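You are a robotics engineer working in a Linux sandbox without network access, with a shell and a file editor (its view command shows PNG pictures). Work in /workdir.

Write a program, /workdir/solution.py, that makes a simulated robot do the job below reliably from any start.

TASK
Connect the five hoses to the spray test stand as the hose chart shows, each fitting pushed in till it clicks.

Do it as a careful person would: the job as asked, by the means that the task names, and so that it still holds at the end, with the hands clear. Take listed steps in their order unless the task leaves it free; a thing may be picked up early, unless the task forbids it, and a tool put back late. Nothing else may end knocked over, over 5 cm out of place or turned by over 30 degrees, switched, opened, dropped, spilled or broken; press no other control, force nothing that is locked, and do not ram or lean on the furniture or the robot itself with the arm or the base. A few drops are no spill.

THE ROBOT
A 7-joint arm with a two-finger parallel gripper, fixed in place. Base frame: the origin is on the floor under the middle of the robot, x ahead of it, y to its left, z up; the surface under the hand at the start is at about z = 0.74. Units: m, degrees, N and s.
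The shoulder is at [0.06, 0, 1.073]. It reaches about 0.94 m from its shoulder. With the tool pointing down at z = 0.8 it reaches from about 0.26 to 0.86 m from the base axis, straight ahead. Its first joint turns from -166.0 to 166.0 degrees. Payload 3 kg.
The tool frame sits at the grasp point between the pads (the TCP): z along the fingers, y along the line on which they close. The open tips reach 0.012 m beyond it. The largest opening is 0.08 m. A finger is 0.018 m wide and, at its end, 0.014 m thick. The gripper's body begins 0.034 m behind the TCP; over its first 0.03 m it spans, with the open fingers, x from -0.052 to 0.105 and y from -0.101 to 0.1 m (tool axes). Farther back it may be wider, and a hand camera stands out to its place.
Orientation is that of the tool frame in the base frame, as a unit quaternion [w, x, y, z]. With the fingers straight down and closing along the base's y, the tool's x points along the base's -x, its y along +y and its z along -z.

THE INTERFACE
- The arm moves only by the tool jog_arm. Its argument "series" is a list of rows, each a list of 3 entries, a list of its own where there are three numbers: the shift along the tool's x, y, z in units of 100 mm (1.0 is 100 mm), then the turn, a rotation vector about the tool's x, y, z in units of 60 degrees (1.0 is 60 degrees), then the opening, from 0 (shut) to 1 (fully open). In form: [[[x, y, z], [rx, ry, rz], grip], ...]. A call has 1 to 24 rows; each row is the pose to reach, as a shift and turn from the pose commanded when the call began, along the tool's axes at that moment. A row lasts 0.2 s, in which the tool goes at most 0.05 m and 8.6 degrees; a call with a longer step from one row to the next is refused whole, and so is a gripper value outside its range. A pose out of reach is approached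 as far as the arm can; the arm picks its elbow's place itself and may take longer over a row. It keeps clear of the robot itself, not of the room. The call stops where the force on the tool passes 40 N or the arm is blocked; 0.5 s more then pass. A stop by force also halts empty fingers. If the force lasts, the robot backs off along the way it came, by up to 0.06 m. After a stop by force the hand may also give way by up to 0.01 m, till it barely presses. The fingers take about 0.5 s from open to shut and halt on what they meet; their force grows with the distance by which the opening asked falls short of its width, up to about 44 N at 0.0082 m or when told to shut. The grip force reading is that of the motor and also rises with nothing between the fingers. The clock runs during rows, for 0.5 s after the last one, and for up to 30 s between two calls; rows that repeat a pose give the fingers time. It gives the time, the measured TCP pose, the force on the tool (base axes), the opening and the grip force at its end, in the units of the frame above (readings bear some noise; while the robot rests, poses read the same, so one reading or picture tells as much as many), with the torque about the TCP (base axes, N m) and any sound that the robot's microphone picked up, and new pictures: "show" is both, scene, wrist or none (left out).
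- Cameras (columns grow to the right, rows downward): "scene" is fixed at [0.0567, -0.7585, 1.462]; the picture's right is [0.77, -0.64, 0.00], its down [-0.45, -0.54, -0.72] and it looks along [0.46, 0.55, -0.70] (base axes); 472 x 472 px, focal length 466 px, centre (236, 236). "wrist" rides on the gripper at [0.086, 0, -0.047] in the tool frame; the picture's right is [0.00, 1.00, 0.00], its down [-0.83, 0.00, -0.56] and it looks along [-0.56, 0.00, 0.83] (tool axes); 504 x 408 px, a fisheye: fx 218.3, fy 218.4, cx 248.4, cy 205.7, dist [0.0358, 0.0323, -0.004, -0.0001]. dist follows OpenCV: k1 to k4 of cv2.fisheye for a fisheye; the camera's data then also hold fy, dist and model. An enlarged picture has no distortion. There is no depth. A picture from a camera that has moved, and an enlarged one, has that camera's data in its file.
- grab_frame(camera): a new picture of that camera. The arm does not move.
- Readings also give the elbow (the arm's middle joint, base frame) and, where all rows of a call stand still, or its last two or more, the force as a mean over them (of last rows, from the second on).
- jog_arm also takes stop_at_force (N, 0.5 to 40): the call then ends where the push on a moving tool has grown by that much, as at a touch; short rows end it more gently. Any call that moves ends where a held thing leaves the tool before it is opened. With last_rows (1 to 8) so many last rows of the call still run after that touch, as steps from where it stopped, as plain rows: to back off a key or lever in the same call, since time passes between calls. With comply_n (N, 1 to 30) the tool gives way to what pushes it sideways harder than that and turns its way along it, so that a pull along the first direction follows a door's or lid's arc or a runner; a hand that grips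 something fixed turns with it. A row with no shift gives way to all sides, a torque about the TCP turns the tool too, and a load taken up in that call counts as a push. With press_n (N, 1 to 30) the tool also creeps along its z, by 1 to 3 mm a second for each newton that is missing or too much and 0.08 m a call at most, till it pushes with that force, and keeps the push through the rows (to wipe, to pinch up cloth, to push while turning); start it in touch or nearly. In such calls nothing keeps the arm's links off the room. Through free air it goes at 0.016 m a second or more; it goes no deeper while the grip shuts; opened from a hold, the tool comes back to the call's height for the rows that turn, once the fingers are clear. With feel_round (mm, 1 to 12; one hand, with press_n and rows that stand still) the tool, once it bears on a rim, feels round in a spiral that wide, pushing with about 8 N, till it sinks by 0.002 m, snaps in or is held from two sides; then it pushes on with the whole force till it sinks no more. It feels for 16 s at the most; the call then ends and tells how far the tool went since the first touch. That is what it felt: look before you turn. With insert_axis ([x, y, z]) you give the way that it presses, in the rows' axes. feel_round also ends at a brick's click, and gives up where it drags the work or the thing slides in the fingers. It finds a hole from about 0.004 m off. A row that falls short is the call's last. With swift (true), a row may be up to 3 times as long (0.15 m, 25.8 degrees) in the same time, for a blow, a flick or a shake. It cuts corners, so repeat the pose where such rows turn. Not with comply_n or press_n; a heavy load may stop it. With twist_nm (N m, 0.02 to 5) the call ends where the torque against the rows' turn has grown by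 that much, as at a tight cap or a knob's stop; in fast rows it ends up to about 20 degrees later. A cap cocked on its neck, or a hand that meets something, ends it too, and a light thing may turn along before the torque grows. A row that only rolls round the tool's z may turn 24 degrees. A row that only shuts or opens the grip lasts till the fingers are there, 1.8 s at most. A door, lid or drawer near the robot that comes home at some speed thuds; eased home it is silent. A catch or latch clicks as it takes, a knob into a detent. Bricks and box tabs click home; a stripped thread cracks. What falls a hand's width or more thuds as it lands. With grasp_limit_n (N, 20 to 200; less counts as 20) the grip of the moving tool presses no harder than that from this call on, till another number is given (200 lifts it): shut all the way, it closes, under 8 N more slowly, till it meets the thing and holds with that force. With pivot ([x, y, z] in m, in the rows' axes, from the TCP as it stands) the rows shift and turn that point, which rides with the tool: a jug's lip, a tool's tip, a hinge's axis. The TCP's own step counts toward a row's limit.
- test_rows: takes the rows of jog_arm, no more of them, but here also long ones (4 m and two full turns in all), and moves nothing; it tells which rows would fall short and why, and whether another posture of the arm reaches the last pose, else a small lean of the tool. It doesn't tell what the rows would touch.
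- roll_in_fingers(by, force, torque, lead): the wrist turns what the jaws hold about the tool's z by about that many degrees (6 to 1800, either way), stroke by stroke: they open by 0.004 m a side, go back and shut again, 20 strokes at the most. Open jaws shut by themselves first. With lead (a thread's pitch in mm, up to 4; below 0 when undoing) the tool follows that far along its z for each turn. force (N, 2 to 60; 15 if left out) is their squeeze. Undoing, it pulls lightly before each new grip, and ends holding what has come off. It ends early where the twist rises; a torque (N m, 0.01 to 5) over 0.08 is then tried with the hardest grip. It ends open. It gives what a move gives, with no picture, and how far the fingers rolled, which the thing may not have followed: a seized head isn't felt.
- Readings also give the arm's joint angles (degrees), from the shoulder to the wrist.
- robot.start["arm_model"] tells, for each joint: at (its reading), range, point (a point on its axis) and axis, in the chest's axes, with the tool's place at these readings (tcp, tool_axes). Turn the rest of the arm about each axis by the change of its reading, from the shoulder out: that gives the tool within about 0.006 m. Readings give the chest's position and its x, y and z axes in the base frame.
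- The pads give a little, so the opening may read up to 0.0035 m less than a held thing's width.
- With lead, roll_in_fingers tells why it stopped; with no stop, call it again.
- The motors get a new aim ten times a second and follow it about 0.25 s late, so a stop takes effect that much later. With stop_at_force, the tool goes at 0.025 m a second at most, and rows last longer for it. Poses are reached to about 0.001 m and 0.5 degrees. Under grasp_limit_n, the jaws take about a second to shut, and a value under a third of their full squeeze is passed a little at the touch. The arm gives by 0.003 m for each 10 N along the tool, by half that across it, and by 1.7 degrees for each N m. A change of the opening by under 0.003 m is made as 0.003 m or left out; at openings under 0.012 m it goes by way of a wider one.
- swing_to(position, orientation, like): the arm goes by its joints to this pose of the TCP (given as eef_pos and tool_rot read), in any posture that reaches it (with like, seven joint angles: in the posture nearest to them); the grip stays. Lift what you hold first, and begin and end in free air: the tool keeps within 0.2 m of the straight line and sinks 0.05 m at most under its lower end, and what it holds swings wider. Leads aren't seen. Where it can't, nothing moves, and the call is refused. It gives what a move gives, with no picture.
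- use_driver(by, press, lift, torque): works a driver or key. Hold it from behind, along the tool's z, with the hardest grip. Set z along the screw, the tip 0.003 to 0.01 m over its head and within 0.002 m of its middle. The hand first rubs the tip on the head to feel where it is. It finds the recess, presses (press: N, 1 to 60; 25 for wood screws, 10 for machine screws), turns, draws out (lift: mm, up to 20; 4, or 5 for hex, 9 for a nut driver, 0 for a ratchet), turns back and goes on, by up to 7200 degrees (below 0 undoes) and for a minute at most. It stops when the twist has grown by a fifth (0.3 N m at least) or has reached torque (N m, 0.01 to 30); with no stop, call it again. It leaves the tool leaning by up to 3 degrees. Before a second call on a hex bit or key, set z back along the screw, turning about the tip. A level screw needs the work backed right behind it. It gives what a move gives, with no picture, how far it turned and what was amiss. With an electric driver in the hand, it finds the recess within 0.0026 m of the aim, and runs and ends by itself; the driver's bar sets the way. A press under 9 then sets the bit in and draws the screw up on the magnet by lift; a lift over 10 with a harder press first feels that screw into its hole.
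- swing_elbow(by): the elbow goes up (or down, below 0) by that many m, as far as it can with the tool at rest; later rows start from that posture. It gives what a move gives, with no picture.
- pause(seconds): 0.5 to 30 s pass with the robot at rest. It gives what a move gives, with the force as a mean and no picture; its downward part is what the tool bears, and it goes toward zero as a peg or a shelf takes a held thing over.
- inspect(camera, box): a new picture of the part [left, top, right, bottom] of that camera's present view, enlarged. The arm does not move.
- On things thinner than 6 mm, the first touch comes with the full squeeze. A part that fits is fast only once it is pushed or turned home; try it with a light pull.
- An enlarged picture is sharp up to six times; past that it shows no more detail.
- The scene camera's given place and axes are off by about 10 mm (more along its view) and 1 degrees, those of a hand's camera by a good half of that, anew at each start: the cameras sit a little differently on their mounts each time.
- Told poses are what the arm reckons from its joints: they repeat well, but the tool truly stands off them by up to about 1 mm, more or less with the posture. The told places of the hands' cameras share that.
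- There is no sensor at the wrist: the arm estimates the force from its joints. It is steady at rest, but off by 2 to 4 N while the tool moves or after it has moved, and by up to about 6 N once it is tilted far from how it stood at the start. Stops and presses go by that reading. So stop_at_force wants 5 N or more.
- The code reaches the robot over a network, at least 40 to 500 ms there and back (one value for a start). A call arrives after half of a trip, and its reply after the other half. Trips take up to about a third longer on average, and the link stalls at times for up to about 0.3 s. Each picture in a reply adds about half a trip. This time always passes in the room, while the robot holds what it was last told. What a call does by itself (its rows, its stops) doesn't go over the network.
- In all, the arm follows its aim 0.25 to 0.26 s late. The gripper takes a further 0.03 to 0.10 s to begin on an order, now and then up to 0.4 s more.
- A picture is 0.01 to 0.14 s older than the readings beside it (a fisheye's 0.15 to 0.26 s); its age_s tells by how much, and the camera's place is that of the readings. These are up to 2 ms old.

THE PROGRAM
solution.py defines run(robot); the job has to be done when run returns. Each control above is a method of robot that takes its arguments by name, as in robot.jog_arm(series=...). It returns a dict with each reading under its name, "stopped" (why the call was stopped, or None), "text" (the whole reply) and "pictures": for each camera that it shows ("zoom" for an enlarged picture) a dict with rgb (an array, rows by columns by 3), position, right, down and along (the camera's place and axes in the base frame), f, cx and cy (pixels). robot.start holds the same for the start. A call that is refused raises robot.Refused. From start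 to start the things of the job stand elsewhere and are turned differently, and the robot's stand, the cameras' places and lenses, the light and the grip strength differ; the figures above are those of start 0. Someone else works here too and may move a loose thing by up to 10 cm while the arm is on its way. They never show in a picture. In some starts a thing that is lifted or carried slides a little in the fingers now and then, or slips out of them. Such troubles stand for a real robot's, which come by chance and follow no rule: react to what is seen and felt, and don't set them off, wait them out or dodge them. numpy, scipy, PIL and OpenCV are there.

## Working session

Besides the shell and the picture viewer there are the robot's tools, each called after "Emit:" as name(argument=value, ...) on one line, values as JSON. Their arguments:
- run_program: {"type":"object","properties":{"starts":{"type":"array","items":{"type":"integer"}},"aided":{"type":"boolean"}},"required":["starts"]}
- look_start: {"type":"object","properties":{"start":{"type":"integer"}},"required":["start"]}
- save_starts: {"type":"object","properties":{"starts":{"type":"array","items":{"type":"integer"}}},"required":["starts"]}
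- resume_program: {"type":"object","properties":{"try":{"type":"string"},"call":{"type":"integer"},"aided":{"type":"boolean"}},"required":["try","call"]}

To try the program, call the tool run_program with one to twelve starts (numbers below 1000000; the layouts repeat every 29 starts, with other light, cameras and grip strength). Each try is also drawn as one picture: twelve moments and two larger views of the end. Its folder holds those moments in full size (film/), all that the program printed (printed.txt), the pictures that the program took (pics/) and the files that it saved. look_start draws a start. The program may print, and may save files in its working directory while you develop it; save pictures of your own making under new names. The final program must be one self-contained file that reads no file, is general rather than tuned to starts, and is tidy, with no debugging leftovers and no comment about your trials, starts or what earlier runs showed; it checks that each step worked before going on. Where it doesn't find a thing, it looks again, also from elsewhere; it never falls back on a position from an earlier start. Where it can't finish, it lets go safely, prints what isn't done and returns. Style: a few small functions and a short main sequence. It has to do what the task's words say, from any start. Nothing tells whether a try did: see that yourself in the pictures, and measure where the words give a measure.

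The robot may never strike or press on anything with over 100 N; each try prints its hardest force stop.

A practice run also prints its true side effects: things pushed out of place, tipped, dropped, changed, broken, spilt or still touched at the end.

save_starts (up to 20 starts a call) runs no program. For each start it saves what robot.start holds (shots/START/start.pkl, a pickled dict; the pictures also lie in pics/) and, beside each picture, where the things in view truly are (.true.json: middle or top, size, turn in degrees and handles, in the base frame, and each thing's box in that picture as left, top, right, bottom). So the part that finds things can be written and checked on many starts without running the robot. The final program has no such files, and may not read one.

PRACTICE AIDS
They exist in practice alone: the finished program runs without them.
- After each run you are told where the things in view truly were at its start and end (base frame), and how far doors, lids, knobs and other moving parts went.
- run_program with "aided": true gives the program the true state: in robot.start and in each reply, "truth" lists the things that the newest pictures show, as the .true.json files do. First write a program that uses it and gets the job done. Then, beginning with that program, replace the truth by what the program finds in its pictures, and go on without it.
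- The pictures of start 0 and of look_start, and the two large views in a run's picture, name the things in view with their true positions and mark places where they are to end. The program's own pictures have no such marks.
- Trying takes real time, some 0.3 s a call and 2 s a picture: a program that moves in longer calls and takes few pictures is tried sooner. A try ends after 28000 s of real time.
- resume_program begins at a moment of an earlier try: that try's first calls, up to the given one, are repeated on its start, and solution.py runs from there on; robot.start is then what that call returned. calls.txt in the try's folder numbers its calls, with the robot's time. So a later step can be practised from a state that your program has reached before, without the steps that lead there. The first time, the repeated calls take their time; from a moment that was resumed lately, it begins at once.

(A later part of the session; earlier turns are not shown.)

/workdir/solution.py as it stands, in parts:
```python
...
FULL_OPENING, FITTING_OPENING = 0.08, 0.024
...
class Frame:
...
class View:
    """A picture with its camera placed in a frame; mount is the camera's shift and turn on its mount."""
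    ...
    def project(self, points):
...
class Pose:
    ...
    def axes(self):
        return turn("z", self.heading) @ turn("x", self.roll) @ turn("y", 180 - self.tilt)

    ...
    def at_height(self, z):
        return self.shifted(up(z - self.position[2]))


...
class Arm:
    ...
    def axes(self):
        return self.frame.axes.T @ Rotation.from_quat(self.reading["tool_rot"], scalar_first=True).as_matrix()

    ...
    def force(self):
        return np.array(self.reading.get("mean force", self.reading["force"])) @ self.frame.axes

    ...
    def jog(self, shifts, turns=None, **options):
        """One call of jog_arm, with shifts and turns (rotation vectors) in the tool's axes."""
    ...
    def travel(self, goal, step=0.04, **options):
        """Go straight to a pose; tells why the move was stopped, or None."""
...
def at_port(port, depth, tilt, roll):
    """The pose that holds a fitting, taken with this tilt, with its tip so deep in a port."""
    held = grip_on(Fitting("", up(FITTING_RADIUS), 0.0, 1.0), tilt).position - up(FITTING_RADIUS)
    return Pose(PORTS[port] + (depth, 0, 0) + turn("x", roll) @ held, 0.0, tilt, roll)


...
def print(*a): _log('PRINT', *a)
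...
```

```bash
cd /workdir && cut -c1-190 runs/013_start14/log.txt
```

```text
  29    37      jog_arm P(-270.4,-640.1,13.2|0,0,0) F [ 0. -1.  1.] w0.0 stopped in row 17: the force on the tool changed by as much  
  29    37 table 0.7401 seen 0.7389
  29    37 survey [0.5795 0.03   0.7401] -0.06 [ 0.0019 -0.0009 -0.008   0.0029  0.0005  0.003 ]
  36    43 LAYOUT 2 plugged  loose 10
  36    43 lay_out H(green(-113,-1,h103,f0.90),15,False) 104.700 P(-98.9,-57.4,13.0|89,0,0) 0.020 P(-140.0,-60.0,13.0|90,0,0)
  42    54      jog_arm P(-99.4,-57.3,12.0|89,0,0) F [-1. -1.  2.] w19.8 stopped in row 12: the force on the tool changed by as much  
  44    57      closed w4.6 P(-98.5,-58.0,13.5|89,0,0)
  56    70 LAYOUT 4 plugged  loose 10
  56    70 lay_out H(blue(-156,-87,h103,f0.93),50,False) 99.450 P(-135.9,-179.1,13.0|99,0,0) 0.015 P(-155.0,-255.0,13.0|90,0,0)
  62    82      jog_arm P(-136.3,-179.1,12.4|99,0,0) F [ 0. -0.  0.] w15.6 stopped in row 12: the force on the tool changed by as much  
  64    85      closed w4.8 P(-135.6,-179.1,13.2|99,0,0)
  76    99 LAYOUT 6 plugged  loose 10
  76    99 plug blue(-159,-161,h94,f0.92) 3 (10, 0)
  82   111      jog_arm P(-157.3,-194.4,13.4|94,10,0) F [ 0. -1.  1.] w23.8 stopped in row 11: the force on the tool changed by as much  
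  84   113      closed w14.5 P(-156.8,-193.1,14.6|94,9,0)
  91   124      entered 3.6 [-0.4576  0.3249] [-9.6, 28.0, -8.4, 133.4, 37.7, 11.3, -53.3]
  92   128      jog_arm P(-19.5,-230.3,42.7|0,9,0) F [-4. -0.  3.] w14.5 stopped in row 20: the force on the tool changed by as much  snap
  92   128      home 13.1
 100   136 LAYOUT 8 plugged 3b12.0 loose 9
 100   136 lay_out H(blue(-27,-583,h-61,f0.92),40,False) -62.550 P(-66.2,-509.8,13.0|-32,0,0) 0.028 P(-275.0,-420.0,13.0|-90,0,0)
 106   147      jog_arm P(-65.9,-509.6,12.2|-32,0,0) F [ 0. -1.  1.] w27.4 stopped in row 11: the force on the tool changed by as much  
 108   151      closed w4.6 P(-65.2,-509.7,13.1|-32,0,0)
 120   173 LAYOUT 10 plugged 3b11.5 loose 9
 120   173 plug blue(-278,-501,h-91,f0.91) 7 (0, 0)
 126   184      jog_arm P(-276.2,-470.4,12.1|-91,0,0) F [-0. -1.  0.] w23.6 stopped in row 12: the force on the tool changed by as much  
 128   186      closed w14.5 P(-277.0,-469.7,13.0|-91,0,0)
 135   205      jog_arm P(-28.6,-480.0,41.6|0,0,0) F [ 1. -1.  0.] w14.5 stopped in row 11: the force on the tool changed by as much  
 136   213      jog_arm P(-25.0,-479.5,41.4|0,0,0) F [-7.  1. -0.] w14.5 stopped in row 4: it sank and bears again, or is held from t 
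 136   213      entered 6.0 [ 0.5461 -0.0946] [-54.4, 45.4, 13.2, 97.4, -14.4, 39.2, -32.9]
 137   217      jog_arm P(-19.3,-480.2,40.8|0,0,0) F [-2. -3. -0.] w14.5 stopped in row 18: the force on the tool changed by as much  snap
 137   217      home 11.7
 145   224 LAYOUT 12 plugged 3b11.5 7b12.0 loose 8
 145   224 plug green(-144,0,h94,f0.93) 1 (26, 0)
 151   236      jog_arm P(-141.4,-34.3,14.8|94,25,0) F [ 0. -0.  2.] w24.4 stopped in row 12: the force on the tool changed by as much  
 153   238      closed w14.5 P(-142.2,-35.3,15.8|94,26,0)
 165   258 PRINT setback: the nipple did not find the hole
 165   258 let_go
 172   264 LAYOUT 14 plugged 3b11.5 7b12.5 loose 8
 172   264 plug green(-145,0,h95,f0.93) 1 (26, 0)
 178   276      jog_arm P(-143.2,-34.7,14.8|96,25,0) F [-0. -1.  0.] w24.4 stopped in row 12: the force on the tool changed by as much  
 180   279      closed w14.5 P(-142.8,-35.8,15.9|96,26,0)
 187   290      jog_arm P(-32.1,-90.5,44.1|0,25,0) F [-1. -1.  1.] w14.5 stopped in row 10: the force on the tool changed by as much  
 188   298      jog_arm P(-28.2,-89.7,44.6|0,25,0) F [-8. -2.  1.] w14.5 stopped in row 4: it sank and bears again, or is held from t 
 188   298      entered 6.9 [0.3432 0.3746] [24.2, 29.5, -21.8, 131.5, 120.7, 8.6, -110.9]
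 189   302      jog_arm P(-23.0,-90.1,44.1|0,25,0) F [-5.  1. -0.] w14.5 stopped in row 16: the force on the tool changed by as much  snap
 189   302      home 12.1
 197   310 LAYOUT 16 plugged 1g12.0 3b11.5 7b12.5 loose 7
 197   310 lay_out H(green(-74,-297,h-66,f0.91),25,False) -76.750 P(-98.6,-231.2,13.0|-61,0,0) 0.020 P(-140.0,-180.0,13.0|-90,0,0)
 203   322      jog_arm P(-97.8,-231.2,12.0|-62,0,0) F [ 0. -1.  2.] w20.6 stopped in row 12: the force on the tool changed by as much  
 205   325      closed w4.8 P(-99.0,-231.6,13.3|-61,0,0)
 217   342 LAYOUT 18 plugged 1g11.5 3b12.0 7b12.5 loose 7
 217   342 lay_out H(green(-187,-273,h-111,f0.94),10,False) -114.600 P(-166.7,-222.1,13.0|-114,0,0) 0.015 P(-140.0,-195.0,13.0|-90,0,0)
 223   355      jog_arm P(-166.4,-221.8,12.1|-114,0,0) F [ 0. -0.  2.] w15.6 stopped in row 12: the force on the tool changed by as much  
 225   358      closed w4.8 P(-167.1,-222.8,13.2|-114,0,0)
 237   373 LAYOUT 20 plugged 1g11.5 3b12.0 7b12.0 loose 7
 237   373 lay_out H(green(-178,-278,h-108,f0.93),10,False) -115.150 P(-159.4,-226.6,13.0|-130,0,0) 0.020 P(-140.0,-195.0,13.0|-90,0,0)
 243   385      jog_arm P(-160.0,-226.2,12.0|-129,0,0) F [-2.  3.  9.] w19.6 stopped in row 12: the force on the tool changed by as much  
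 245   389      closed w4.6 P(-159.4,-226.8,13.2|-130,0,0)
 257   404 LAYOUT 22 plugged 1g12.0 3b12.0 7b12.5 loose 7
 257   404 lay_out H(green(-180,-278,h-110,f0.93),25,False) -114.400 P(-154.2,-213.3,13.0|-114,0,0) 0.015 P(-155.0,-195.0,13.0|-90,0,0)
 263   417      jog_arm P(-153.4,-213.1,12.4|-114,0,0) F [ 1. -1.  1.] w15.8 stopped in row 12: the force on the tool changed by as much  
 265   420      closed w4.6 P(-154.4,-214.0,13.3|-114,0,0)
 277   435 LAYOUT 24 plugged 1g12.0 3b12.0 7b12.5 loose 7
 277   435 lay_out H(green(-165,-274,h-95,f0.93),15,True) -103.350 P(-159.0,-214.0,13.0|76,0,0) 0.015 P(-155.0,-210.0,13.0|89,0,0)
 283   447      jog_arm P(-158.2,-213.8,12.1|77,0,0) F [ 1. -0.  0.] w15.8 stopped in row 12: the force on the tool changed by as much  
 285   450      closed w4.8 P(-159.8,-214.0,13.3|76,0,0)
 297   465 LAYOUT 26 plugged 1g11.5 3b12.0 7b12.5 loose 7
 297   465 plug green(-161,-275,h-93,f0.93) 2 (10, 0)
 303   477      jog_arm P(-159.0,-242.9,13.5|-93,10,0) F [ 2. -0.  1.] w23.8 stopped in row 12: the force on the tool changed by as much  
 305   479      closed w14.5 P(-160.4,-243.3,14.5|-93,9,0)
 312   494      entered 3.2 [ 0.042  -0.8751] [-46.1, 29.1, 21.7, 136.5, -39.8, 9.3, 11.3]
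 313   498      jog_arm P(-20.0,-180.3,42.0|0,9,0) F [-6. -1.  2.] w14.5 stopped in row 20: the force on the tool changed by as much  snap
 313   498      home 12.6
 321   506 LAYOUT 28 plugged 1g11.5 2g11.5 3b11.5 7b12.0 loose 6
 321   506 plug red(-107,-319,h84,f0.93) 5 (28, 0)
 327   519      jog_arm P(-111.5,-354.3,14.8|85,28,0) F [1. 1. 2.] w24.4 stopped in row 12: the force on the tool changed by as much  
 329   521      closed w14.5 P(-110.9,-353.3,15.8|85,27,0)
 336   532      entered 3.0 [ 0.139  -0.1152] [-46.0, 34.3, 17.4, 121.9, 78.2, 5.2, -110.3]
 337   537      jog_arm P(-20.9,-350.2,43.9|0,27,0) F [-1. -1. -2.] w14.4 stopped in row 22: the force on the tool changed by as much  snap
 337   537      home 14.6
 345   545 LAYOUT 30 plugged 1g11.5 2g11.5 3b11.5 5r12.0 7b12.0 loose 5
 345   545 plug red(-146,-635,h-91,f0.92) 8 (0, 0)
 351   557      jog_arm P(-144.8,-604.3,12.1|-91,0,0) F [0. 1. 1.] w24.4 stopped in row 12: the force on the tool changed by as much  
 353   560      closed w14.4 P(-145.0,-604.5,13.0|-92,0,0)
 360   574      jog_arm P(-27.5,-529.8,41.2|0,0,0) F [-1. -0.  0.] w14.5 stopped in row 11: the force on the tool changed by as much  
 361   582      jog_arm P(-23.1,-530.4,40.2|0,0,0) F [-8.  0. -1.] w14.5 stopped in row 4: it sank and bears again, or is held from t 
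 361   582      entered 7.9 [-0.352  -1.2946] [-56.5, 51.1, 13.3, 86.7, -14.1, 44.0, -37.9]
 362   585      jog_arm P(-22.1,-530.8,40.2|0,0,0) F [-3.  2.  1.] w14.5 stopped in row 12: the force on the tool changed by as much  
 363   589      jog_arm P(-18.7,-530.5,38.9|0,0,1) F [-4.  3.  3.] w14.5 stopped in row 18: the force on the tool passed its limit at 
 369   603 PRINT setback: the fitting did not click
 369   603 let_go
 376   609 LAYOUT 32 plugged 1g11.5 2g11.5 3b12.0 5r12.5 7b12.5 loose 5
 376   609 plug red(-146,-633,h-92,f0.92) 8 (0, 0)
 382   620      jog_arm P(-144.6,-601.7,12.1|-91,0,0) F [ 1. -0.  1.] w24.4 stopped in row 12: the force on the tool changed by as much  
 384   623      closed w14.5 P(-146.1,-602.2,13.1|-91,0,0)
 390   638      entered 3.8 [-0.256  -0.4946] [-57.3, 50.7, 14.1, 87.4, -15.5, 44.2, -36.7]
 391   643      jog_arm P(-17.8,-530.3,40.9|0,0,0) F [-5.  2.  2.] w14.5 stopped in row 21: the force on the tool changed by as much  snap
 391   643      home 13.2
 399   650 LAYOUT 34 plugged 1g11.5 2g11.5 3b11.5 5r12.0 7b12.0 8r12.0 loose 4
 399   650 plug yellow(-223,3,h97,f0.89) 0 (10, 0)
 405   662      jog_arm P(-219.5,-27.7,13.7|97,9,0) F [0. 0. 1.] w24.4 stopped in row 12: the force on the tool changed by as much  
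 407   664      closed w14.5 P(-219.4,-27.8,14.6|97,10,0)
 413   675      entered 3.8 [-0.5573  0.0249] [20.3, 25.1, -10.8, 141.3, 32.6, 5.1, -21.4]
 414   679      jog_arm P(-19.0,-0.4,42.5|0,9,0) F [-2. -0.  0.] w14.5 stopped in row 20: the force on the tool changed by as much  snap
 414   679      home 13.6
 422   687 LAYOUT 36 plugged 0y11.5 1g11.5 2g11.5 3b11.5 5r12.0 7b12.5 8r12.5 loose 3
 422   687 plug yellow(-174,-411,h-91,f0.92) 4 (0, 0)
 428   699      jog_arm P(-172.5,-380.5,12.1|-92,0,0) F [ 1. -1.  2.] w24.4 stopped in row 12: the force on the tool changed by as much  
 430   701      closed w14.5 P(-172.8,-380.7,13.2|-93,0,0)
 437   717      jog_arm P(-27.2,-300.1,40.7|0,0,0) F [-0.  0.  1.] w14.3 stopped in row 11: the force on the tool changed by as much  
 438   724      jog_arm P(-23.5,-299.4,40.4|-1,0,0) F [-8. -0. -0.] w14.4 stopped in row 4: it sank and bears again, or is held from t 
 438   724      entered 7.5 [ 0.6477 -1.0946] [-40.6, 32.5, 11.1, 122.1, -12.3, 27.1, -19.0]
 439   728      jog_arm P(-18.1,-299.9,39.7|-1,0,0) F [ 0. -1.  0.] w14.4 stopped in row 17: the force on the tool changed by as much  snap
 439   728      home 12.9
 447   736 LAYOUT 38 plugged 0y12.0 1g12.0 2g11.5 3b12.0 4y12.0 5r12.5 7b12.5 8r12.5 loose 2
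 447   736 plug yellow(-300,-147,h102,f0.89) 6 (12, 0)
 453   748      jog_arm P(-294.2,-179.8,15.3|102,11,0) F [-0. -1.  2.] w24.4 stopped in row 11: the force on the tool passed its limit at 
 455   751      closed w14.5 P(-294.8,-179.2,14.6|102,11,0)
 460   762      entered 3.2 [-0.2584 -0.5035] [-29.7, 36.1, -6.3, 116.9, 31.3, 19.9, -63.1]
 461   767      jog_arm P(-19.4,-400.3,42.8|0,11,0) F [-0. -3. -0.] w14.4 stopped in row 22: the force on the tool changed by as much  snap
 461   767      home 13.5
 469   774 LAYOUT 40 plugged 0y11.5 1g11.5 2g11.5 3b11.5 4y11.5 5r12.0 6y12.0 7b12.5 8r12.5 loose 1
 469   774 plug yellow(-177,-783,h-78,f0.83) 9 (24, 0)
 475   786      jog_arm P(-184.4,-747.3,14.9|-78,23,0) F [ 1. -0.  2.] w24.4 stopped in row 12: the force on the tool changed by as much  
 477   788      closed w14.5 P(-185.3,-746.6,15.8|-78,24,0)
 488   818 PRINT setback: the nipple did not find the hole
 488   818 let_go
 495   824 LAYOUT 42 plugged 0y12.0 1g12.0 2g12.0 3b12.0 4y12.0 5r12.5 6y12.0 7b12.5 8r12.5 loose 1
 495   824 plug yellow(-179,-782,h-81,f0.84) 9 (4, 0)
 501   836      jog_arm P(-184.7,-750.9,12.7|-80,4,0) F [ 1. -0.  0.] w24.6 stopped in row 13: the force on the tool changed by as much  
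 503   838      closed w14.5 P(-184.0,-750.0,13.7|-80,3,0)
 510   855      entered 3.2 [-0.2572 -0.7931] [-59.0, 63.8, 12.3, 62.7, -9.7, 52.1, -47.8]
 511   860      jog_arm P(-19.1,-630.7,41.3|0,3,0) F [-5.  3.  3.] w14.5 stopped in row 19: the force on the tool changed by as much  snap
 511   860      home 12.5
 519   867 LAYOUT 44 plugged 0y12.0 1g12.0 2g11.5 3b11.5 4y11.5 5r12.0 6y12.0 7b12.5 8r12.5 9y12.0 loose 0
```

View /workdir/runs/013_start14/film.png

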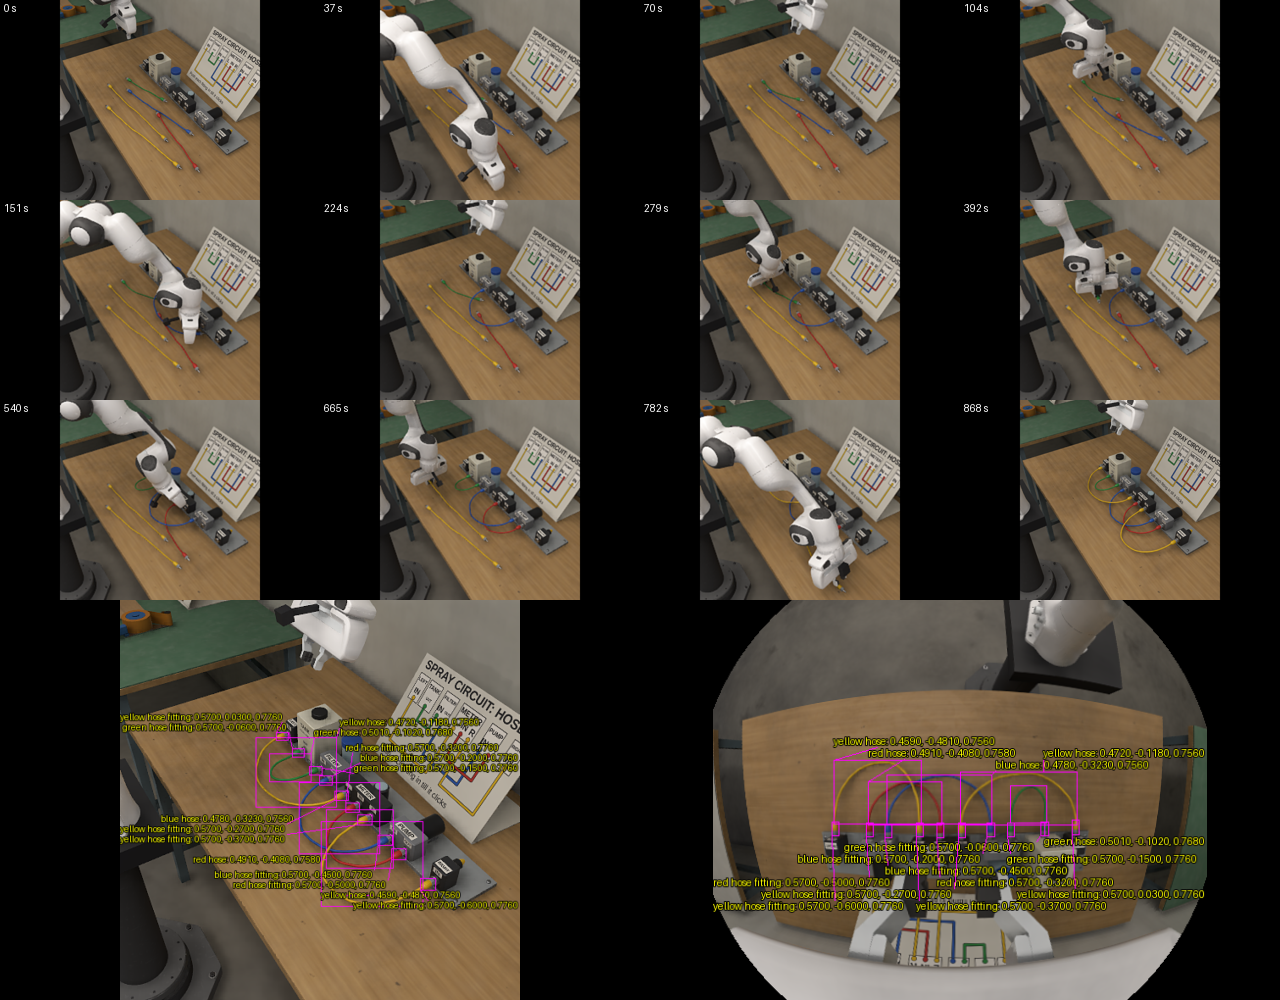

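```bash
cd /workdir && git add -A src dev >/dev/null 2>&1; git -c user.name=me -c user.email=me@x commit -qm "first full pipeline"; grep -v "closed w\|stopped in row 1[12]: the force on the tool changed by as much  $" runs/013_start1/log.txt | cut -c1-150; sed -n '360,366p;451,455p' runs/013_start14/calls.txt | cut -c1-400
```

```text
  29    41      jog_arm P(-269.8,-340.1,12.2|0,0,0) F [-1.  2.  1.] w0.0 stopped in row 16: the force on the tool changed by as much  
  29    41 table 0.7403 seen 0.7401
  29    41 survey [0.6295 0.1303 0.7403] -0.08 [-0.0057 -0.0007  0.0093  0.0092 -0.0034 -0.0017]
  36    47 LAYOUT 2 plugged  loose 10
  36    47 plug red(-17,-773,h-80,f0.90) 8 (14, 0)
  49    70      entered 3.1 [-0.3007 -0.3196] [-55.1, 44.1, 17.9, 105.9, -8.0, 21.3, -35.9]
  50    74      jog_arm P(-20.7,-530.2,42.6|0,13,0) F [-3.  1.  3.] w14.5 stopped in row 21: the force on the tool changed by as much  snap
  50    74      home 12.5
  58    82 LAYOUT 4 plugged 8r12.0 loose 9
  58    82 plug red(-128,-305,h58,f0.94) 5 (0, 0)
  71   108      entered 4.2 [-0.496  -0.5988] [-6.0, 35.3, -15.2, 117.5, 17.7, 29.6, -34.0]
  72   112      jog_arm P(-16.9,-350.3,40.3|0,0,0) F [-2.  1.  1.] w14.5 stopped in row 20: the force on the tool changed by as much  snap
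  72   112      home 14.1
  80   119 LAYOUT 6 plugged 5r12.0 8r12.5 loose 8
  80   119 lay_out H(green(-81,-211,h-100,f0.93),20,True) -107.200 P(-67.0,-147.1,14.4|27,10,0) 0.039 P(-155.0,-135.0,14.4|90,10,0)
 100   150 LAYOUT 8 plugged 5r11.5 8r11.5 loose 8
 100   150 plug blue(-127,-636,h-100,f0.90) 7 (0, 0)
 120   185 PRINT setback: the nipple did not find the hole
 120   185 let_go
 127   190 LAYOUT 10 plugged 5r11.5 8r11.5 loose 8
 127   190 plug blue(-126,-636,h-95,f0.91) 7 (0, 0)
 143   222      jog_arm P(-23.7,-480.9,41.0|0,0,0) F [-10.   2.  -1.] w14.5 stopped in row 4: it sank and bears again, or is held from t 
 143   222      entered 7.3 [-0.8919 -0.4988] [-47.2, 43.1, 15.1, 102.4, -16.5, 37.2, -23.2]
 144   227      jog_arm P(-17.6,-480.8,39.5|0,-1,1) F [-3.  3.  1.] w14.5 stopped in row 17: the force on the tool changed by as much  snap
 144   227      home 13.4
 152   233 LAYOUT 12 plugged 5r12.0 7b12.0 8r12.5 loose 7
 152   233 lay_out H(blue(-24,-173,h49,f0.94),30,False) 43.800 P(-74.0,-228.9,13.0|28,0,0) 0.020 P(-125.0,-330.0,13.0|105,0,0)
 168   266      swing_to P(-102.1,-315.0,440.6|0,-24,0) F [-1.  2.  0.] w15.8 None thud
 172   266 LAYOUT 14 plugged 5r11.5 7b12.0 8r12.5 loose 7
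 172   266 lay_out H(blue(-125,-213,h56,f0.94),85,False) 65.600 P(-196.2,-322.0,13.0|80,0,0) 0.020 P(-140.0,-390.0,13.0|89,0,0)
 192   299 LAYOUT 16 plugged 5r12.0 7b11.5 8r12.0 loose 7
 192   299 lay_out H(blue(-96,-290,h28,f0.92),45,False) 34.200 P(-174.6,-334.3,13.0|34,0,0) 0.015 P(-185.0,-330.0,13.0|120,0,0)
 212   331 LAYOUT 18 plugged 5r11.5 7b11.5 8r11.5 loose 7
 212   331 plug blue(-211,-238,h72,f0.93) 3 (10, 0)
 225   360      jog_arm P(-29.2,-230.8,42.6|0,9,0) F [-2.  2.  0.] w14.5 stopped in row 10: the force on the tool changed by as much  
 226   369      jog_arm P(-24.8,-229.6,43.7|-1,8,0) F [-8.  1.  1.] w14.5 stopped in row 4: it sank and bears again, or is held from t 
 226   369      entered 7.8 [0.4068 0.8207] [-0.2, 29.8, -7.6, 129.8, 22.4, 12.9, -26.7]
 227   372      jog_arm P(-19.4,-230.2,42.4|0,8,0) F [-4.  3.  0.] w14.5 stopped in row 16: the force on the tool changed by as much  snap
 227   372      home 13.2
 235   380 LAYOUT 20 plugged 3b11.5 5r11.5 7b12.0 8r12.0 loose 6
 235   380 lay_out H(green(-158,-203,h-91,f0.93),10,False) -98.550 P(-155.9,-147.4,13.0|-98,0,0) 0.015 P(-155.0,-105.0,13.0|-90,0,0)
 255   409 LAYOUT 22 plugged 3b11.5 5r11.5 7b11.5 8r12.0 loose 6
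 255   409 plug green(-160,-163,h-93,f0.93) 2 (10, 0)
 271   446      jog_arm P(-24.9,-181.2,41.8|1,9,0) F [-9.  1.  1.] w14.5 stopped in row 4: it sank and bears again, or is held from t 
 271   446      entered 7.7 [-1.1932 -1.0793] [-14.0, 29.3, 6.5, 132.1, -14.5, 9.6, 4.2]
 272   450      jog_arm P(-19.7,-180.6,41.7|1,9,0) F [-3.  0.  4.] w14.5 stopped in row 16: the force on the tool changed by as much  snap
 272   450      home 12.9
 280   458 LAYOUT 24 plugged 2g11.5 3b11.5 5r12.5 7b12.5 8r12.5 loose 5
 280   458 plug green(-90,32,h73,f0.92) 1 (26, 0)
 294   485      entered 3.3 [-0.0026 -0.7296] [-15.4, 37.1, 31.0, 132.4, 60.0, -24.2, -56.5]
 295   490      jog_arm P(-21.3,-90.3,42.9|0,25,0) F [ 1.  2. -1.] w14.7 stopped in row 22: the force on the tool changed by as much  snap
 295   490      home 13.8
 303   499 LAYOUT 26 plugged 1g11.5 2g11.5 3b11.5 5r11.5 7b11.5 8r11.5 loose 4
 303   499 plug yellow(-127,-176,h88,f0.91) 6 (0, 0)
 318   524      jog_arm P(-26.8,-400.6,40.8|0,0,0) F [-1. -0.  1.] w14.5 stopped in row 10: the force on the tool changed by as much  
 319   532      jog_arm P(-22.3,-400.0,41.2|0,0,0) F [-7.  1.  1.] w14.5 stopped in row 4: it sank and bears again, or is held from t 
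 319   532      entered 8.7 [ 0.0101 -0.2988] [-3.3, 40.1, -22.9, 110.8, 25.9, 35.1, -42.4]
 320   536      jog_arm P(-17.2,-400.2,40.6|0,-1,0) F [-3.  1.  2.] w14.5 stopped in row 16: the force on the tool changed by as much  snap
 320   536      home 13.8
 329   544 LAYOUT 28 plugged 1g11.5 2g11.5 3b11.0 5r11.5 6y11.5 7b11.5 8r11.5 loose 3
 329   544 plug yellow(-266,-752,h-106,f0.80) 9 (0, 0)
 342   575      entered 3.6 [-0.5971 -0.3988] [-54.4, 57.2, 15.8, 75.7, -17.5, 49.5, -34.2]
 343   580      jog_arm P(-17.9,-630.2,40.6|0,0,0) F [-2.  2.  1.] w14.5 stopped in row 20: the force on the tool changed by as much  snap
 343   580      home 13.1
 351   587 LAYOUT 30 plugged 1g11.5 2g11.5 3b11.5 5r12.0 6y11.5 7b12.0 8r12.5 9y11.5 loose 2
 351   587 plug yellow(-226,-117,h115,f0.90) 0 (10, 0)
 366   615      jog_arm P(-29.5,-0.4,42.7|0,9,0) F [-2.  1.  0.] w14.7 stopped in row 10: the force on the tool changed by as much  
 367   624      jog_arm P(-24.5,0.2,42.3|-1,9,1) F [-7.  1.  1.] w14.7 stopped in row 4: it sank and bears again, or is held from t 
 367   624      entered 8.1 [ 0.2074 -0.5793] [34.9, 32.2, -17.3, 128.2, 29.3, 13.4, -5.8]
 368   628      jog_arm P(-19.5,-0.2,41.7|-1,8,1) F [-3. -2.  0.] w14.7 stopped in row 16: the force on the tool changed by as much  snap
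 368   628      home 13.1
 376   635 LAYOUT 32 plugged 0y11.5 1g11.5 2g11.5 3b11.5 5r11.5 6y11.5 7b11.5 8r12.0 9y11.5 loose 1
 376   635 plug yellow(-182,-405,h-91,f0.90) 4 (0, 0)
 391   665      entered 3.1 [-0.3975 -0.2988] [-20.1, 32.0, 2.4, 122.1, -2.7, 26.1, -15.7]
 392   670      jog_arm P(-17.6,-300.4,40.4|0,0,0) F [-1.  2. -1.] w14.5 stopped in row 21: the force on the tool changed by as much  snap
 392   670      home 13.4
 400   677 LAYOUT 34 plugged 0y11.5 1g11.5 2g11.5 3b11.5 4y11.5 5r11.5 6y11.5 7b11.5 8r11.5 9y11.5 loose 0
360 574.4 s jog_arm
361 582.2 s jog_arm
362 585.3 s jog_arm
363 589.4 s jog_arm
364 591.2 s jog_arm
365 593.2 s jog_arm
366 595.9 s jog_arm
451 744.2 s jog_arm
452 745.3 s jog_arm
453 748.1 s jog_arm
454 749.5 s jog_arm
455 750.8 s jog_armbash: git: command not found
```

```bash
cd /workdir && mkdir -p keep && cp solution.py keep/v01.py && cat > dev/peek.py <<'E'
import pickle
def run(robot):
    r=robot.start
    print({k:r[k] for k in ('eef_pos','force','width','joint angles','stopped','text')})
    s=robot.grab_frame(camera='scene'); v=View(s['pictures']['scene']); c=v.project(np.array(r['eef_pos']))
    z=robot.inspect(camera='scene',box=[int(c[0]-40),int(c[1]-40),int(c[0]+40),int(c[1]+40)])
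    w=robot.inspect(camera='wrist',box=[168,200,328,360])
    for t in s.get('truth',[]):
        if 'fitting' in t['name'] and np.linalg.norm(np.array(t['centre'])-r['eef_pos'])<0.08: print(t)
    cv2.imwrite('peek.png',np.hstack([cv2.resize(p,(480,480)) for p in (s['pictures']['scene']['rgb'],z['pictures']['zoom']['rgb'],w['pictures']['zoom']['rgb'])])[...,::-1])
E
cat src/00* src/10* dev/peek.py > solution.py
```

```text
(no output)
```

Emit:
resume_program(try="013_start14", call=362, aided=true)

```text
start 14: the program ran to its end; ended at 586 s after 3 calls; force stops 0; side effects: sp red hose b is still touched; picture: runs/014_start14/film.png
truly, at the start (base frame, m): green hose middle [0.508, -0.116, 0.744]; green hose fitting middle [0.471, 0.009, 0.748], turned -130.0 degrees; green hose fitting middle [0.545, -0.241, 0.748], turned -131.0 degrees; blue hose middle [0.478, -0.282, 0.743]; blue hose fitting middle [0.428, -0.078, 0.748], turned -157.0 degrees; blue hose fitting middle [0.527, -0.487, 0.748], turned -158.0 degrees; red hose middle [0.452, -0.479, 0.743]; red hose fitting middle [0.467, -0.31, 0.748], turned -171.0 degrees; red hose fitting middle [0.437, -0.649, 0.748], turned -169.0 degrees; yellow hose middle [0.386, -0.221, 0.743]; yellow hose fitting middle [0.359, 0.013, 0.748], turned -168.0 degrees; yellow hose fitting middle [0.412, -0.455, 0.748], turned -168.0 degrees; yellow hose middle [0.331, -0.369, 0.743]; yellow hose fitting middle [0.283, -0.138, 0.748], turned -163.0 degrees; yellow hose fitting middle [0.379, -0.599, 0.748], turned -162.0 degrees
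truly, at the end (base frame, m): green hose middle [0.501, -0.102, 0.768]; green hose fitting middle [0.57, -0.06, 0.776], turned -81.0 degrees; green hose fitting middle [0.57, -0.15, 0.776], turned -92.0 degrees; blue hose middle [0.478, -0.323, 0.758]; blue hose fitting middle [0.57, -0.2, 0.776], turned -87.0 degrees; blue hose fitting middle [0.57, -0.45, 0.776], turned -92.0 degrees; red hose middle [0.489, -0.407, 0.758]; red hose fitting middle [0.57, -0.32, 0.776], turned 88.0 degrees; red hose fitting middle [0.567, -0.5, 0.775], turned -122.0 degrees; yellow hose middle [0.384, -0.221, 0.743]; yellow hose fitting middle [0.359, 0.013, 0.748], turned -174.0 degrees; yellow hose fitting middle [0.412, -0.455, 0.748], turned -174.0 degrees; yellow hose middle [0.331, -0.369, 0.743]; yellow hose fitting middle [0.283, -0.138, 0.748], turned -168.0 degrees; yellow hose fitting middle [0.379, -0.599, 0.748], turned -168.0 degrees; hose chart middle [0.857, -0.34, 0.873], turned -93.0 degrees
{'eef_pos': [0.5571, -0.5005, 0.7802], 'force': [-2.9, 1.7, 0.7], 'width': 0.0145, 'joint angles': [-56.2, 51.4, 13.2, 86.1, -14.0, 44.7, -38.1], 'stopped': "stopped in row 12: the force on the tool changed by as much as was asked; the commanded pose now lies on the row's line, as far along as the tool got", 'text': "clock: 585.3\neef_pos: [0.5571, -0.5005, 0.7802]\ntool_rot: [0.0, -0.003, 1.0, 0.006]\nforce: [-2.9, 1.7, 0.7]\nmoment: [0.11, 0.16, -0.01]\nwidth: 0.0145\ngrasp_force: 40.0\njoint angles: [-56.2, 51.4, 13.2, 86.1, -14.0, 44.7, -38.1]\nelbow: [0.241, -0.2359, 1.207]\njoints allow a turn about the tool's z of: [180.0, -190.0]\nchest position: [-0.0002, -0.0001, 1.0729]\nchest axes: [[1.0, 0.0, 0.0001], [0.0, 1.0, -0.0001], [-0.0001, 0.0001, 1.0]]\nstopped in row 12: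 the force on the tool changed by as much as was asked; the commanded pose now lies on the row's line, as far along as the tool got"}
{'name': 'blue hose fitting', 'centre': [0.57, -0.45, 0.776], 'size': [0.015, 0.015, 0.045], 'yaw': -92.0, 'tilt': 90, 'foot_top_z': [0.766, 0.785]}
{'name': 'red hose fitting', 'centre': [0.567, -0.5, 0.775], 'size': [0.015, 0.015, 0.045], 'yaw': -122.0, 'tilt': 92, 'foot_top_z': [0.766, 0.784]}
```

Emit:
resume_program(try="013_start1", call=167, aided=true)

```text
start 1: the program ran to its end; ended at 263 s after 3 calls; force stops 0; side effects: sp blue hose is still touched; picture: runs/015_start1/film.png
truly, at the start (base frame, m): green hose middle [0.581, 0.068, 0.744]; green hose fitting middle [0.61, 0.195, 0.748], turned -147.0 degrees; green hose fitting middle [0.552, -0.059, 0.748], turned -173.0 degrees; blue hose middle [0.553, -0.279, 0.743]; blue hose fitting middle [0.596, -0.073, 0.748], turned 180.0 degrees; blue hose fitting middle [0.507, -0.484, 0.748], turned 179.0 degrees; red hose middle [0.575, -0.453, 0.746]; red hose fitting middle [0.517, -0.293, 0.749], turned -61.0 degrees; red hose fitting middle [0.609, -0.62, 0.748], turned -155.0 degrees; yellow hose middle [0.417, -0.163, 0.743]; yellow hose fitting middle [0.372, 0.067, 0.748], turned -166.0 degrees; yellow hose fitting middle [0.447, -0.396, 0.748], turned -163.0 degrees; yellow hose middle [0.438, -0.239, 0.745]; yellow hose fitting middle [0.54, -0.034, 0.748], turned 134.0 degrees; yellow hose fitting middle [0.405, -0.469, 0.748], turned 3.0 degrees
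truly, at the end (base frame, m): green hose middle [0.505, 0.072, 0.744]; green hose fitting middle [0.584, 0.17, 0.748], turned -55.0 degrees; green hose fitting middle [0.472, -0.051, 0.748], turned -179.0 degrees; blue hose middle [0.498, -0.296, 0.831]; blue hose fitting middle [0.516, -0.146, 0.887], turned 171.0 degrees; blue hose fitting middle [0.62, -0.35, 0.776], turned 128.0 degrees; red hose middle [0.54, -0.309, 0.762]; red hose fitting middle [0.62, -0.22, 0.776], turned -88.0 degrees; yellow hose middle [0.417, -0.163, 0.743]; yellow hose fitting middle [0.372, 0.068, 0.748], turned 10.0 degrees; yellow hose fitting middle [0.446, -0.396, 0.748], turned -170.0 degrees; yellow hose middle [0.435, -0.237, 0.745]; yellow hose fitting middle [0.516, -0.019, 0.748], turned 150.0 degrees; yellow hose fitting middle [0.405, -0.468, 0.748], turned 1.0 degrees; hose chart middle [0.913, -0.312, 0.873], turned -90.0 degrees
{'eef_pos': [0.5037, -0.1997, 0.9108], 'force': [0.4, 2.5, 1.2], 'width': 0.0158, 'joint angles': [-37.8, 4.7, 13.4, 139.8, -2.1, 35.5, -128.1], 'stopped': None, 'text': "clock: 262.1\neef_pos: [0.5037, -0.1997, 0.9108]\ntool_rot: [0.001, 0.795, -0.606, 0.001]\nforce: [0.4, 2.5, 1.2]\nmoment: [-0.2, 0.07, -0.07]\nwidth: 0.0158\ngrasp_force: 0.0\njoint angles: [-37.8, 4.7, 13.4, 139.8, -2.1, 35.5, -128.1]\nelbow: [0.155, -0.05, 1.3811]\njoints allow a turn about the tool's z of: [250.0, -80.0]\nchest position: [0.0001, 0.0, 1.073]\nchest axes: [[1.0, 0.0, 0.0], [0.0, 1.0, 0.0], [0.0, 0.0, 1.0]]"}
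{'name': 'blue hose fitting', 'centre': [0.515, -0.146, 0.888], 'size': [0.015, 0.015, 0.045], 'yaw': 174.0, 'tilt': 73, 'foot_top_z': [0.874, 0.902]}
```

```bash
cd /workdir && python -c "
import cv2,numpy as np
cv2.imwrite('tmp/a.png',np.vstack([cv2.imread('runs/014_start14/peek.png'),cv2.imread('runs/015_start1/peek.png')]))"
```

```text
(no output)
```

View /workdir/tmp/a.png

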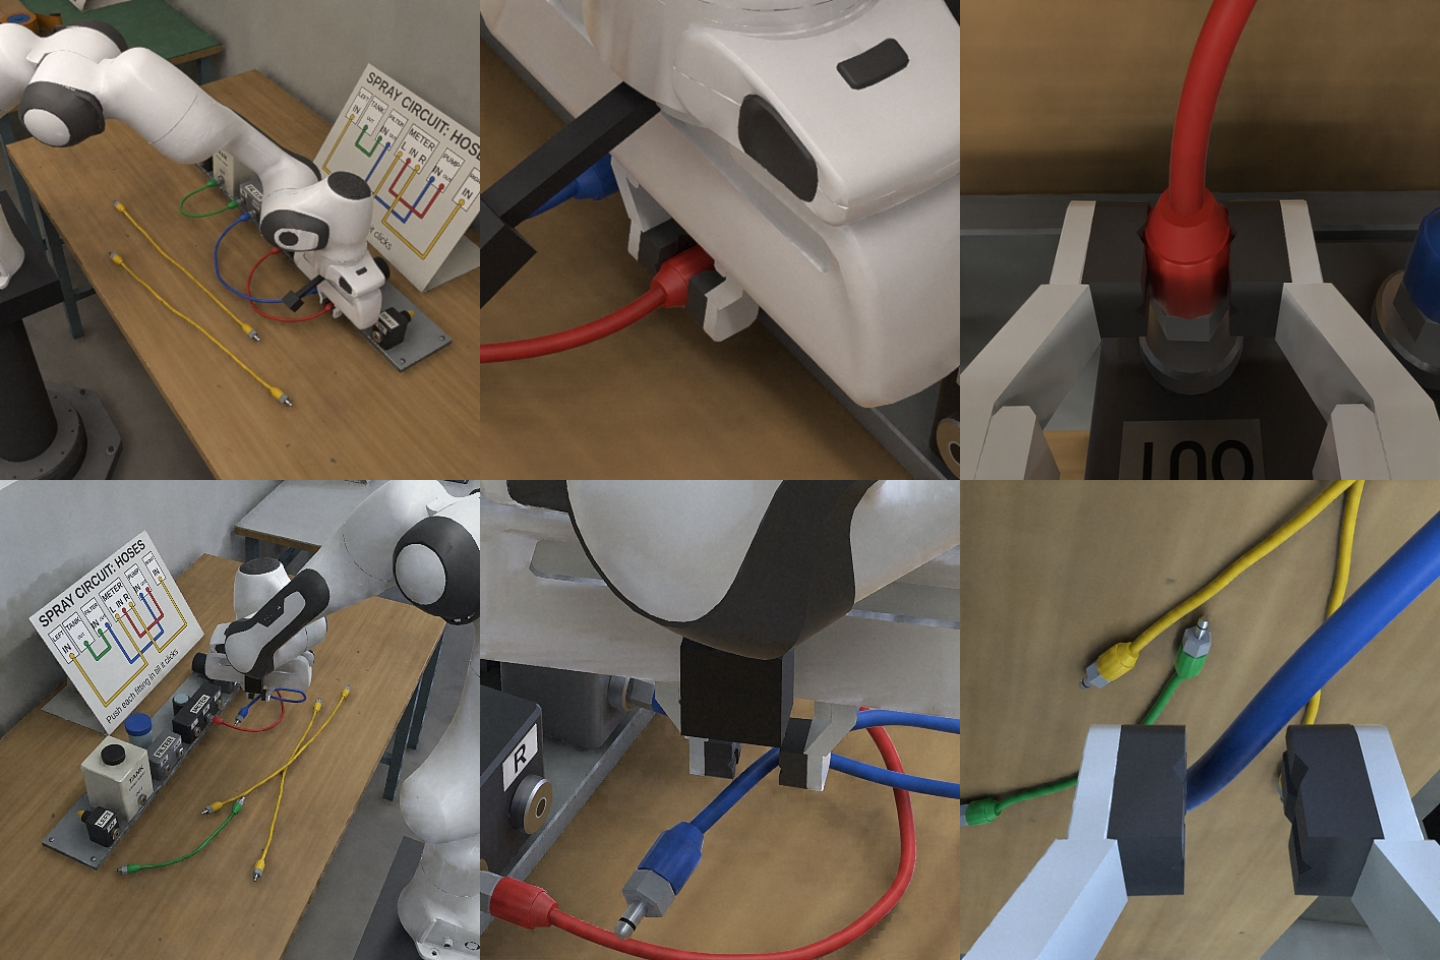

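```bash
cd /workdir && cat > dev/x1.py <<'E'
np.set_printoptions(precision=1,suppress=True)
def run(robot):
    arm=Arm(robot); arm.frame=Frame(np.array([0.5795,0.03,0.7401]),-0.06); arm.opening=0
    def rep(t): print(t,(arm.position-at_port(8,0,0,0).position)*1e3,arm.force,arm.reading.get('heard'),arm.reading['stopped'],arm.reading['clock'])
    rep('start')
    a=np.radians(np.arange(1,21)*45); k=np.arange(1,21)
    way=np.c_[np.minimum(k*0.0015,0.0075+k*0.0001),0.0012*np.cos(a),0.0012*np.sin(a)]
    way[-1,1:]=0
    arm.jog(way@arm.axes,stop_at_force=34); rep('circle')
    arm.jog([arm.axes[0] * min(arm.force[0], 0) / 3000]); rep('relax')
E
cat src/[0-5]* dev/x1.py > solution.py
```

```text
(no output)
```

Emit:
resume_program(try="013_start14", call=362)

```text
start 14: the program ran to its end; ended at 591 s after 2 calls; force stops 0; side effects: sp red hose b is still touched; picture: runs/016_start14/film.png
truly, at the start (base frame, m): green hose middle [0.508, -0.116, 0.744]; green hose fitting middle [0.471, 0.009, 0.748], turned -130.0 degrees; green hose fitting middle [0.545, -0.241, 0.748], turned -131.0 degrees; blue hose middle [0.478, -0.282, 0.743]; blue hose fitting middle [0.428, -0.078, 0.748], turned -157.0 degrees; blue hose fitting middle [0.527, -0.487, 0.748], turned -158.0 degrees; red hose middle [0.452, -0.479, 0.743]; red hose fitting middle [0.467, -0.31, 0.748], turned -171.0 degrees; red hose fitting middle [0.437, -0.649, 0.748], turned -169.0 degrees; yellow hose middle [0.386, -0.221, 0.743]; yellow hose fitting middle [0.359, 0.013, 0.748], turned -168.0 degrees; yellow hose fitting middle [0.412, -0.455, 0.748], turned -168.0 degrees; yellow hose middle [0.331, -0.369, 0.743]; yellow hose fitting middle [0.283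, -0.138, 0.748], turned -163.0 degrees; yellow hose fitting middle [0.379, -0.599, 0.748], turned -162.0 degrees
truly, at the end (base frame, m): green hose middle [0.501, -0.102, 0.768]; green hose fitting middle [0.57, -0.06, 0.776], turned -81.0 degrees; green hose fitting middle [0.57, -0.15, 0.776], turned -92.0 degrees; blue hose middle [0.478, -0.323, 0.758]; blue hose fitting middle [0.57, -0.2, 0.776], turned -86.0 degrees; blue hose fitting middle [0.57, -0.45, 0.776], turned -92.0 degrees; red hose middle [0.49, -0.408, 0.758]; red hose fitting middle [0.57, -0.32, 0.776], turned 88.0 degrees; red hose fitting middle [0.568, -0.5, 0.775], turned -132.0 degrees; yellow hose middle [0.384, -0.221, 0.743]; yellow hose fitting middle [0.359, 0.013, 0.748], turned -174.0 degrees; yellow hose fitting middle [0.412, -0.455, 0.748], turned -174.0 degrees; yellow hose middle [0.331, -0.369, 0.743]; yellow hose fitting middle [0.283, -0.138, 0.748], turned -168.0 degrees; yellow hose fitting middle [0.379, -0.599, 0.748], turned -168.0 degrees; hose chart middle [0.857, -0.34, 0.873], turned -93.0 degrees
start [ 9.2 -0.5 -1.4] [-2.9  1.7  0.7] None stopped in row 12: the force on the tool changed by as much as was asked; the commanded pose now lies on the row's line, as far along as the tool got 585.3
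circle [10.6 -0.7 -1.5] [-20.6   7.3   6.1] None None 589.9
relax [10.6 -0.7 -1.6] [-5.5  1.6  1.8] None None 590.8
```

```bash
cd /workdir && cat > dev/x2.py <<'E'
np.set_printoptions(precision=1,suppress=True)
def run(robot):
    arm=Arm(robot); arm.frame=Frame(np.array([0.5795,0.03,0.7401]),-0.06); arm.opening=FITTING_OPENING
    def rep(t): print(t,arm.position*1e3,arm.force,arm.reading['joint angles'],arm.reading['elbow'],arm.reading['stopped'],arm.reading['clock'])
    rep('start')
    p=arm.pose
    for z in (0.026,0.022,0.018,0.016,0.015,0.014,0.013):
        arm.travel(p.at_height(z),step=0.002,stop_at_force=6); rep(z)
        if arm.reading['stopped']: break
E
cat src/[0-5]* dev/x2.py > solution.py
```

```text
(no output)
```

Emit:
resume_program(try="013_start14", call=452)

```text
start 14: the program ran to its end; ended at 751 s after 7 calls; force stops 2, the hardest at 40 N; side effects: none; picture: runs/017_start14/film.png
truly, at the start (base frame, m): green hose middle [0.508, -0.116, 0.744]; green hose fitting middle [0.471, 0.009, 0.748], turned -130.0 degrees; green hose fitting middle [0.545, -0.241, 0.748], turned -131.0 degrees; blue hose middle [0.478, -0.282, 0.743]; blue hose fitting middle [0.428, -0.078, 0.748], turned -157.0 degrees; blue hose fitting middle [0.527, -0.487, 0.748], turned -158.0 degrees; red hose middle [0.452, -0.479, 0.743]; red hose fitting middle [0.467, -0.31, 0.748], turned -171.0 degrees; red hose fitting middle [0.437, -0.649, 0.748], turned -169.0 degrees; yellow hose middle [0.386, -0.221, 0.743]; yellow hose fitting middle [0.359, 0.013, 0.748], turned -168.0 degrees; yellow hose fitting middle [0.412, -0.455, 0.748], turned -168.0 degrees; yellow hose middle [0.331, -0.369, 0.743]; yellow hose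 fitting middle [0.283, -0.138, 0.748], turned -163.0 degrees; yellow hose fitting middle [0.379, -0.599, 0.748], turned -162.0 degrees
truly, at the end (base frame, m): green hose middle [0.501, -0.102, 0.768]; green hose fitting middle [0.57, -0.06, 0.776], turned -81.0 degrees; green hose fitting middle [0.57, -0.15, 0.776], turned -92.0 degrees; blue hose middle [0.478, -0.323, 0.757]; blue hose fitting middle [0.57, -0.2, 0.776], turned -85.0 degrees; blue hose fitting middle [0.57, -0.45, 0.776], turned -92.0 degrees; red hose middle [0.491, -0.408, 0.759]; red hose fitting middle [0.57, -0.32, 0.776], turned 87.0 degrees; red hose fitting middle [0.57, -0.5, 0.776], turned -123.0 degrees; yellow hose middle [0.473, -0.119, 0.756]; yellow hose fitting middle [0.57, 0.03, 0.776], turned 46.0 degrees; yellow hose fitting middle [0.57, -0.27, 0.776], turned -93.0 degrees; yellow hose middle [0.331, -0.369, 0.743]; yellow hose fitting middle [0.283, -0.138, 0.748], turned -168.0 degrees; yellow hose fitting middle [0.379, -0.599, 0.748], turned -168.0 degrees
start [-293.2 -178.7   31.5] [ 0.6 -0.4  1.2] [-46.4, 9.2, 15.4, 169.1, 32.2, 12.1, -165.7] [0.165, -0.0779, 1.372] None 743.1
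0.026 [-293.8 -178.7   25.7] [ 0.1 -0.8  1.3] [-46.9, 10.9, 16.0, 168.7, 33.1, 10.7, -166.6] [0.171, -0.0849, 1.368] None 744.3
0.022 [-293.2 -179.1   22.4] [-0.3 -0.5  0.7] [-47.1, 11.9, 16.2, 168.3, 33.4, 10.0, -167.0] [0.1741, -0.0891, 1.366] None 745.4
0.018 [-293.2 -179.1   18.1] [-0.2 -1.5  1.4] [-47.6, 13.2, 16.7, 168.0, 34.0, 9.0, -167.6] [0.1781, -0.094, 1.3631] None 746.7
0.016 [-292.4 -178.2   15.9] [-0.2 -1.6  1.9] [-47.7, 13.9, 17.0, 167.8, 34.3, 8.5, -167.8] [0.1809, -0.0969, 1.3609] None 747.8
0.015 [-293.3 -179.    14.7] [ 0.  -1.   1.3] [-47.9, 14.2, 17.0, 167.7, 34.3, 8.4, -168.0] [0.1809, -0.098, 1.36] None 748.6
0.014 [-293.3 -179.1   14.8] [-0.1 -0.8  1.4] [-47.9, 14.2, 17.0, 167.7, 34.3, 8.4, -168.0] [0.1809, -0.098, 1.36] None 749.5
0.013 [-293.8 -177.4   13.8] [-0.4 -0.1  1.7] [-48.0, 14.4, 17.5, 167.8, 34.7, 8.0, -168.1] [0.1821, -0.0989, 1.3589] stopped in row 1: the force on the tool passed its limit at 40 N (the readings are from after the stop); the commanded pose is now the measured one 750.6
```

```bash
cd /workdir && cat > dev/x1.py <<'E'
np.set_printoptions(precision=1,suppress=True)
def run(robot):
    arm=Arm(robot); arm.frame=Frame(np.array([0.5795,0.03,0.7401]),-0.06); arm.opening=0
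    def rep(t): print(t,(arm.position-at_port(8,0,0,0).position)*1e3,arm.force,arm.reading['moment'],arm.reading.get('heard'),str(arm.reading['stopped'])[:30],arm.reading['clock'])
    rep('start')
    arm.jog(np.outer(np.arange(1,6)*0.001,arm.axes[0])); rep('load')
    for k in range(8):
        f=arm.force; s=np.array([0.001,np.clip(f[1]/8000,-.0007,.0007),np.clip(f[2]/8000,-.0007,.0007)])
        arm.jog([s@arm.axes]); rep('step')
        if arm.reading.get('heard') or arm.force[0]<-33: break
E
cat src/[0-5]* dev/x1.py > solution.py
```

```text
(no output)
```

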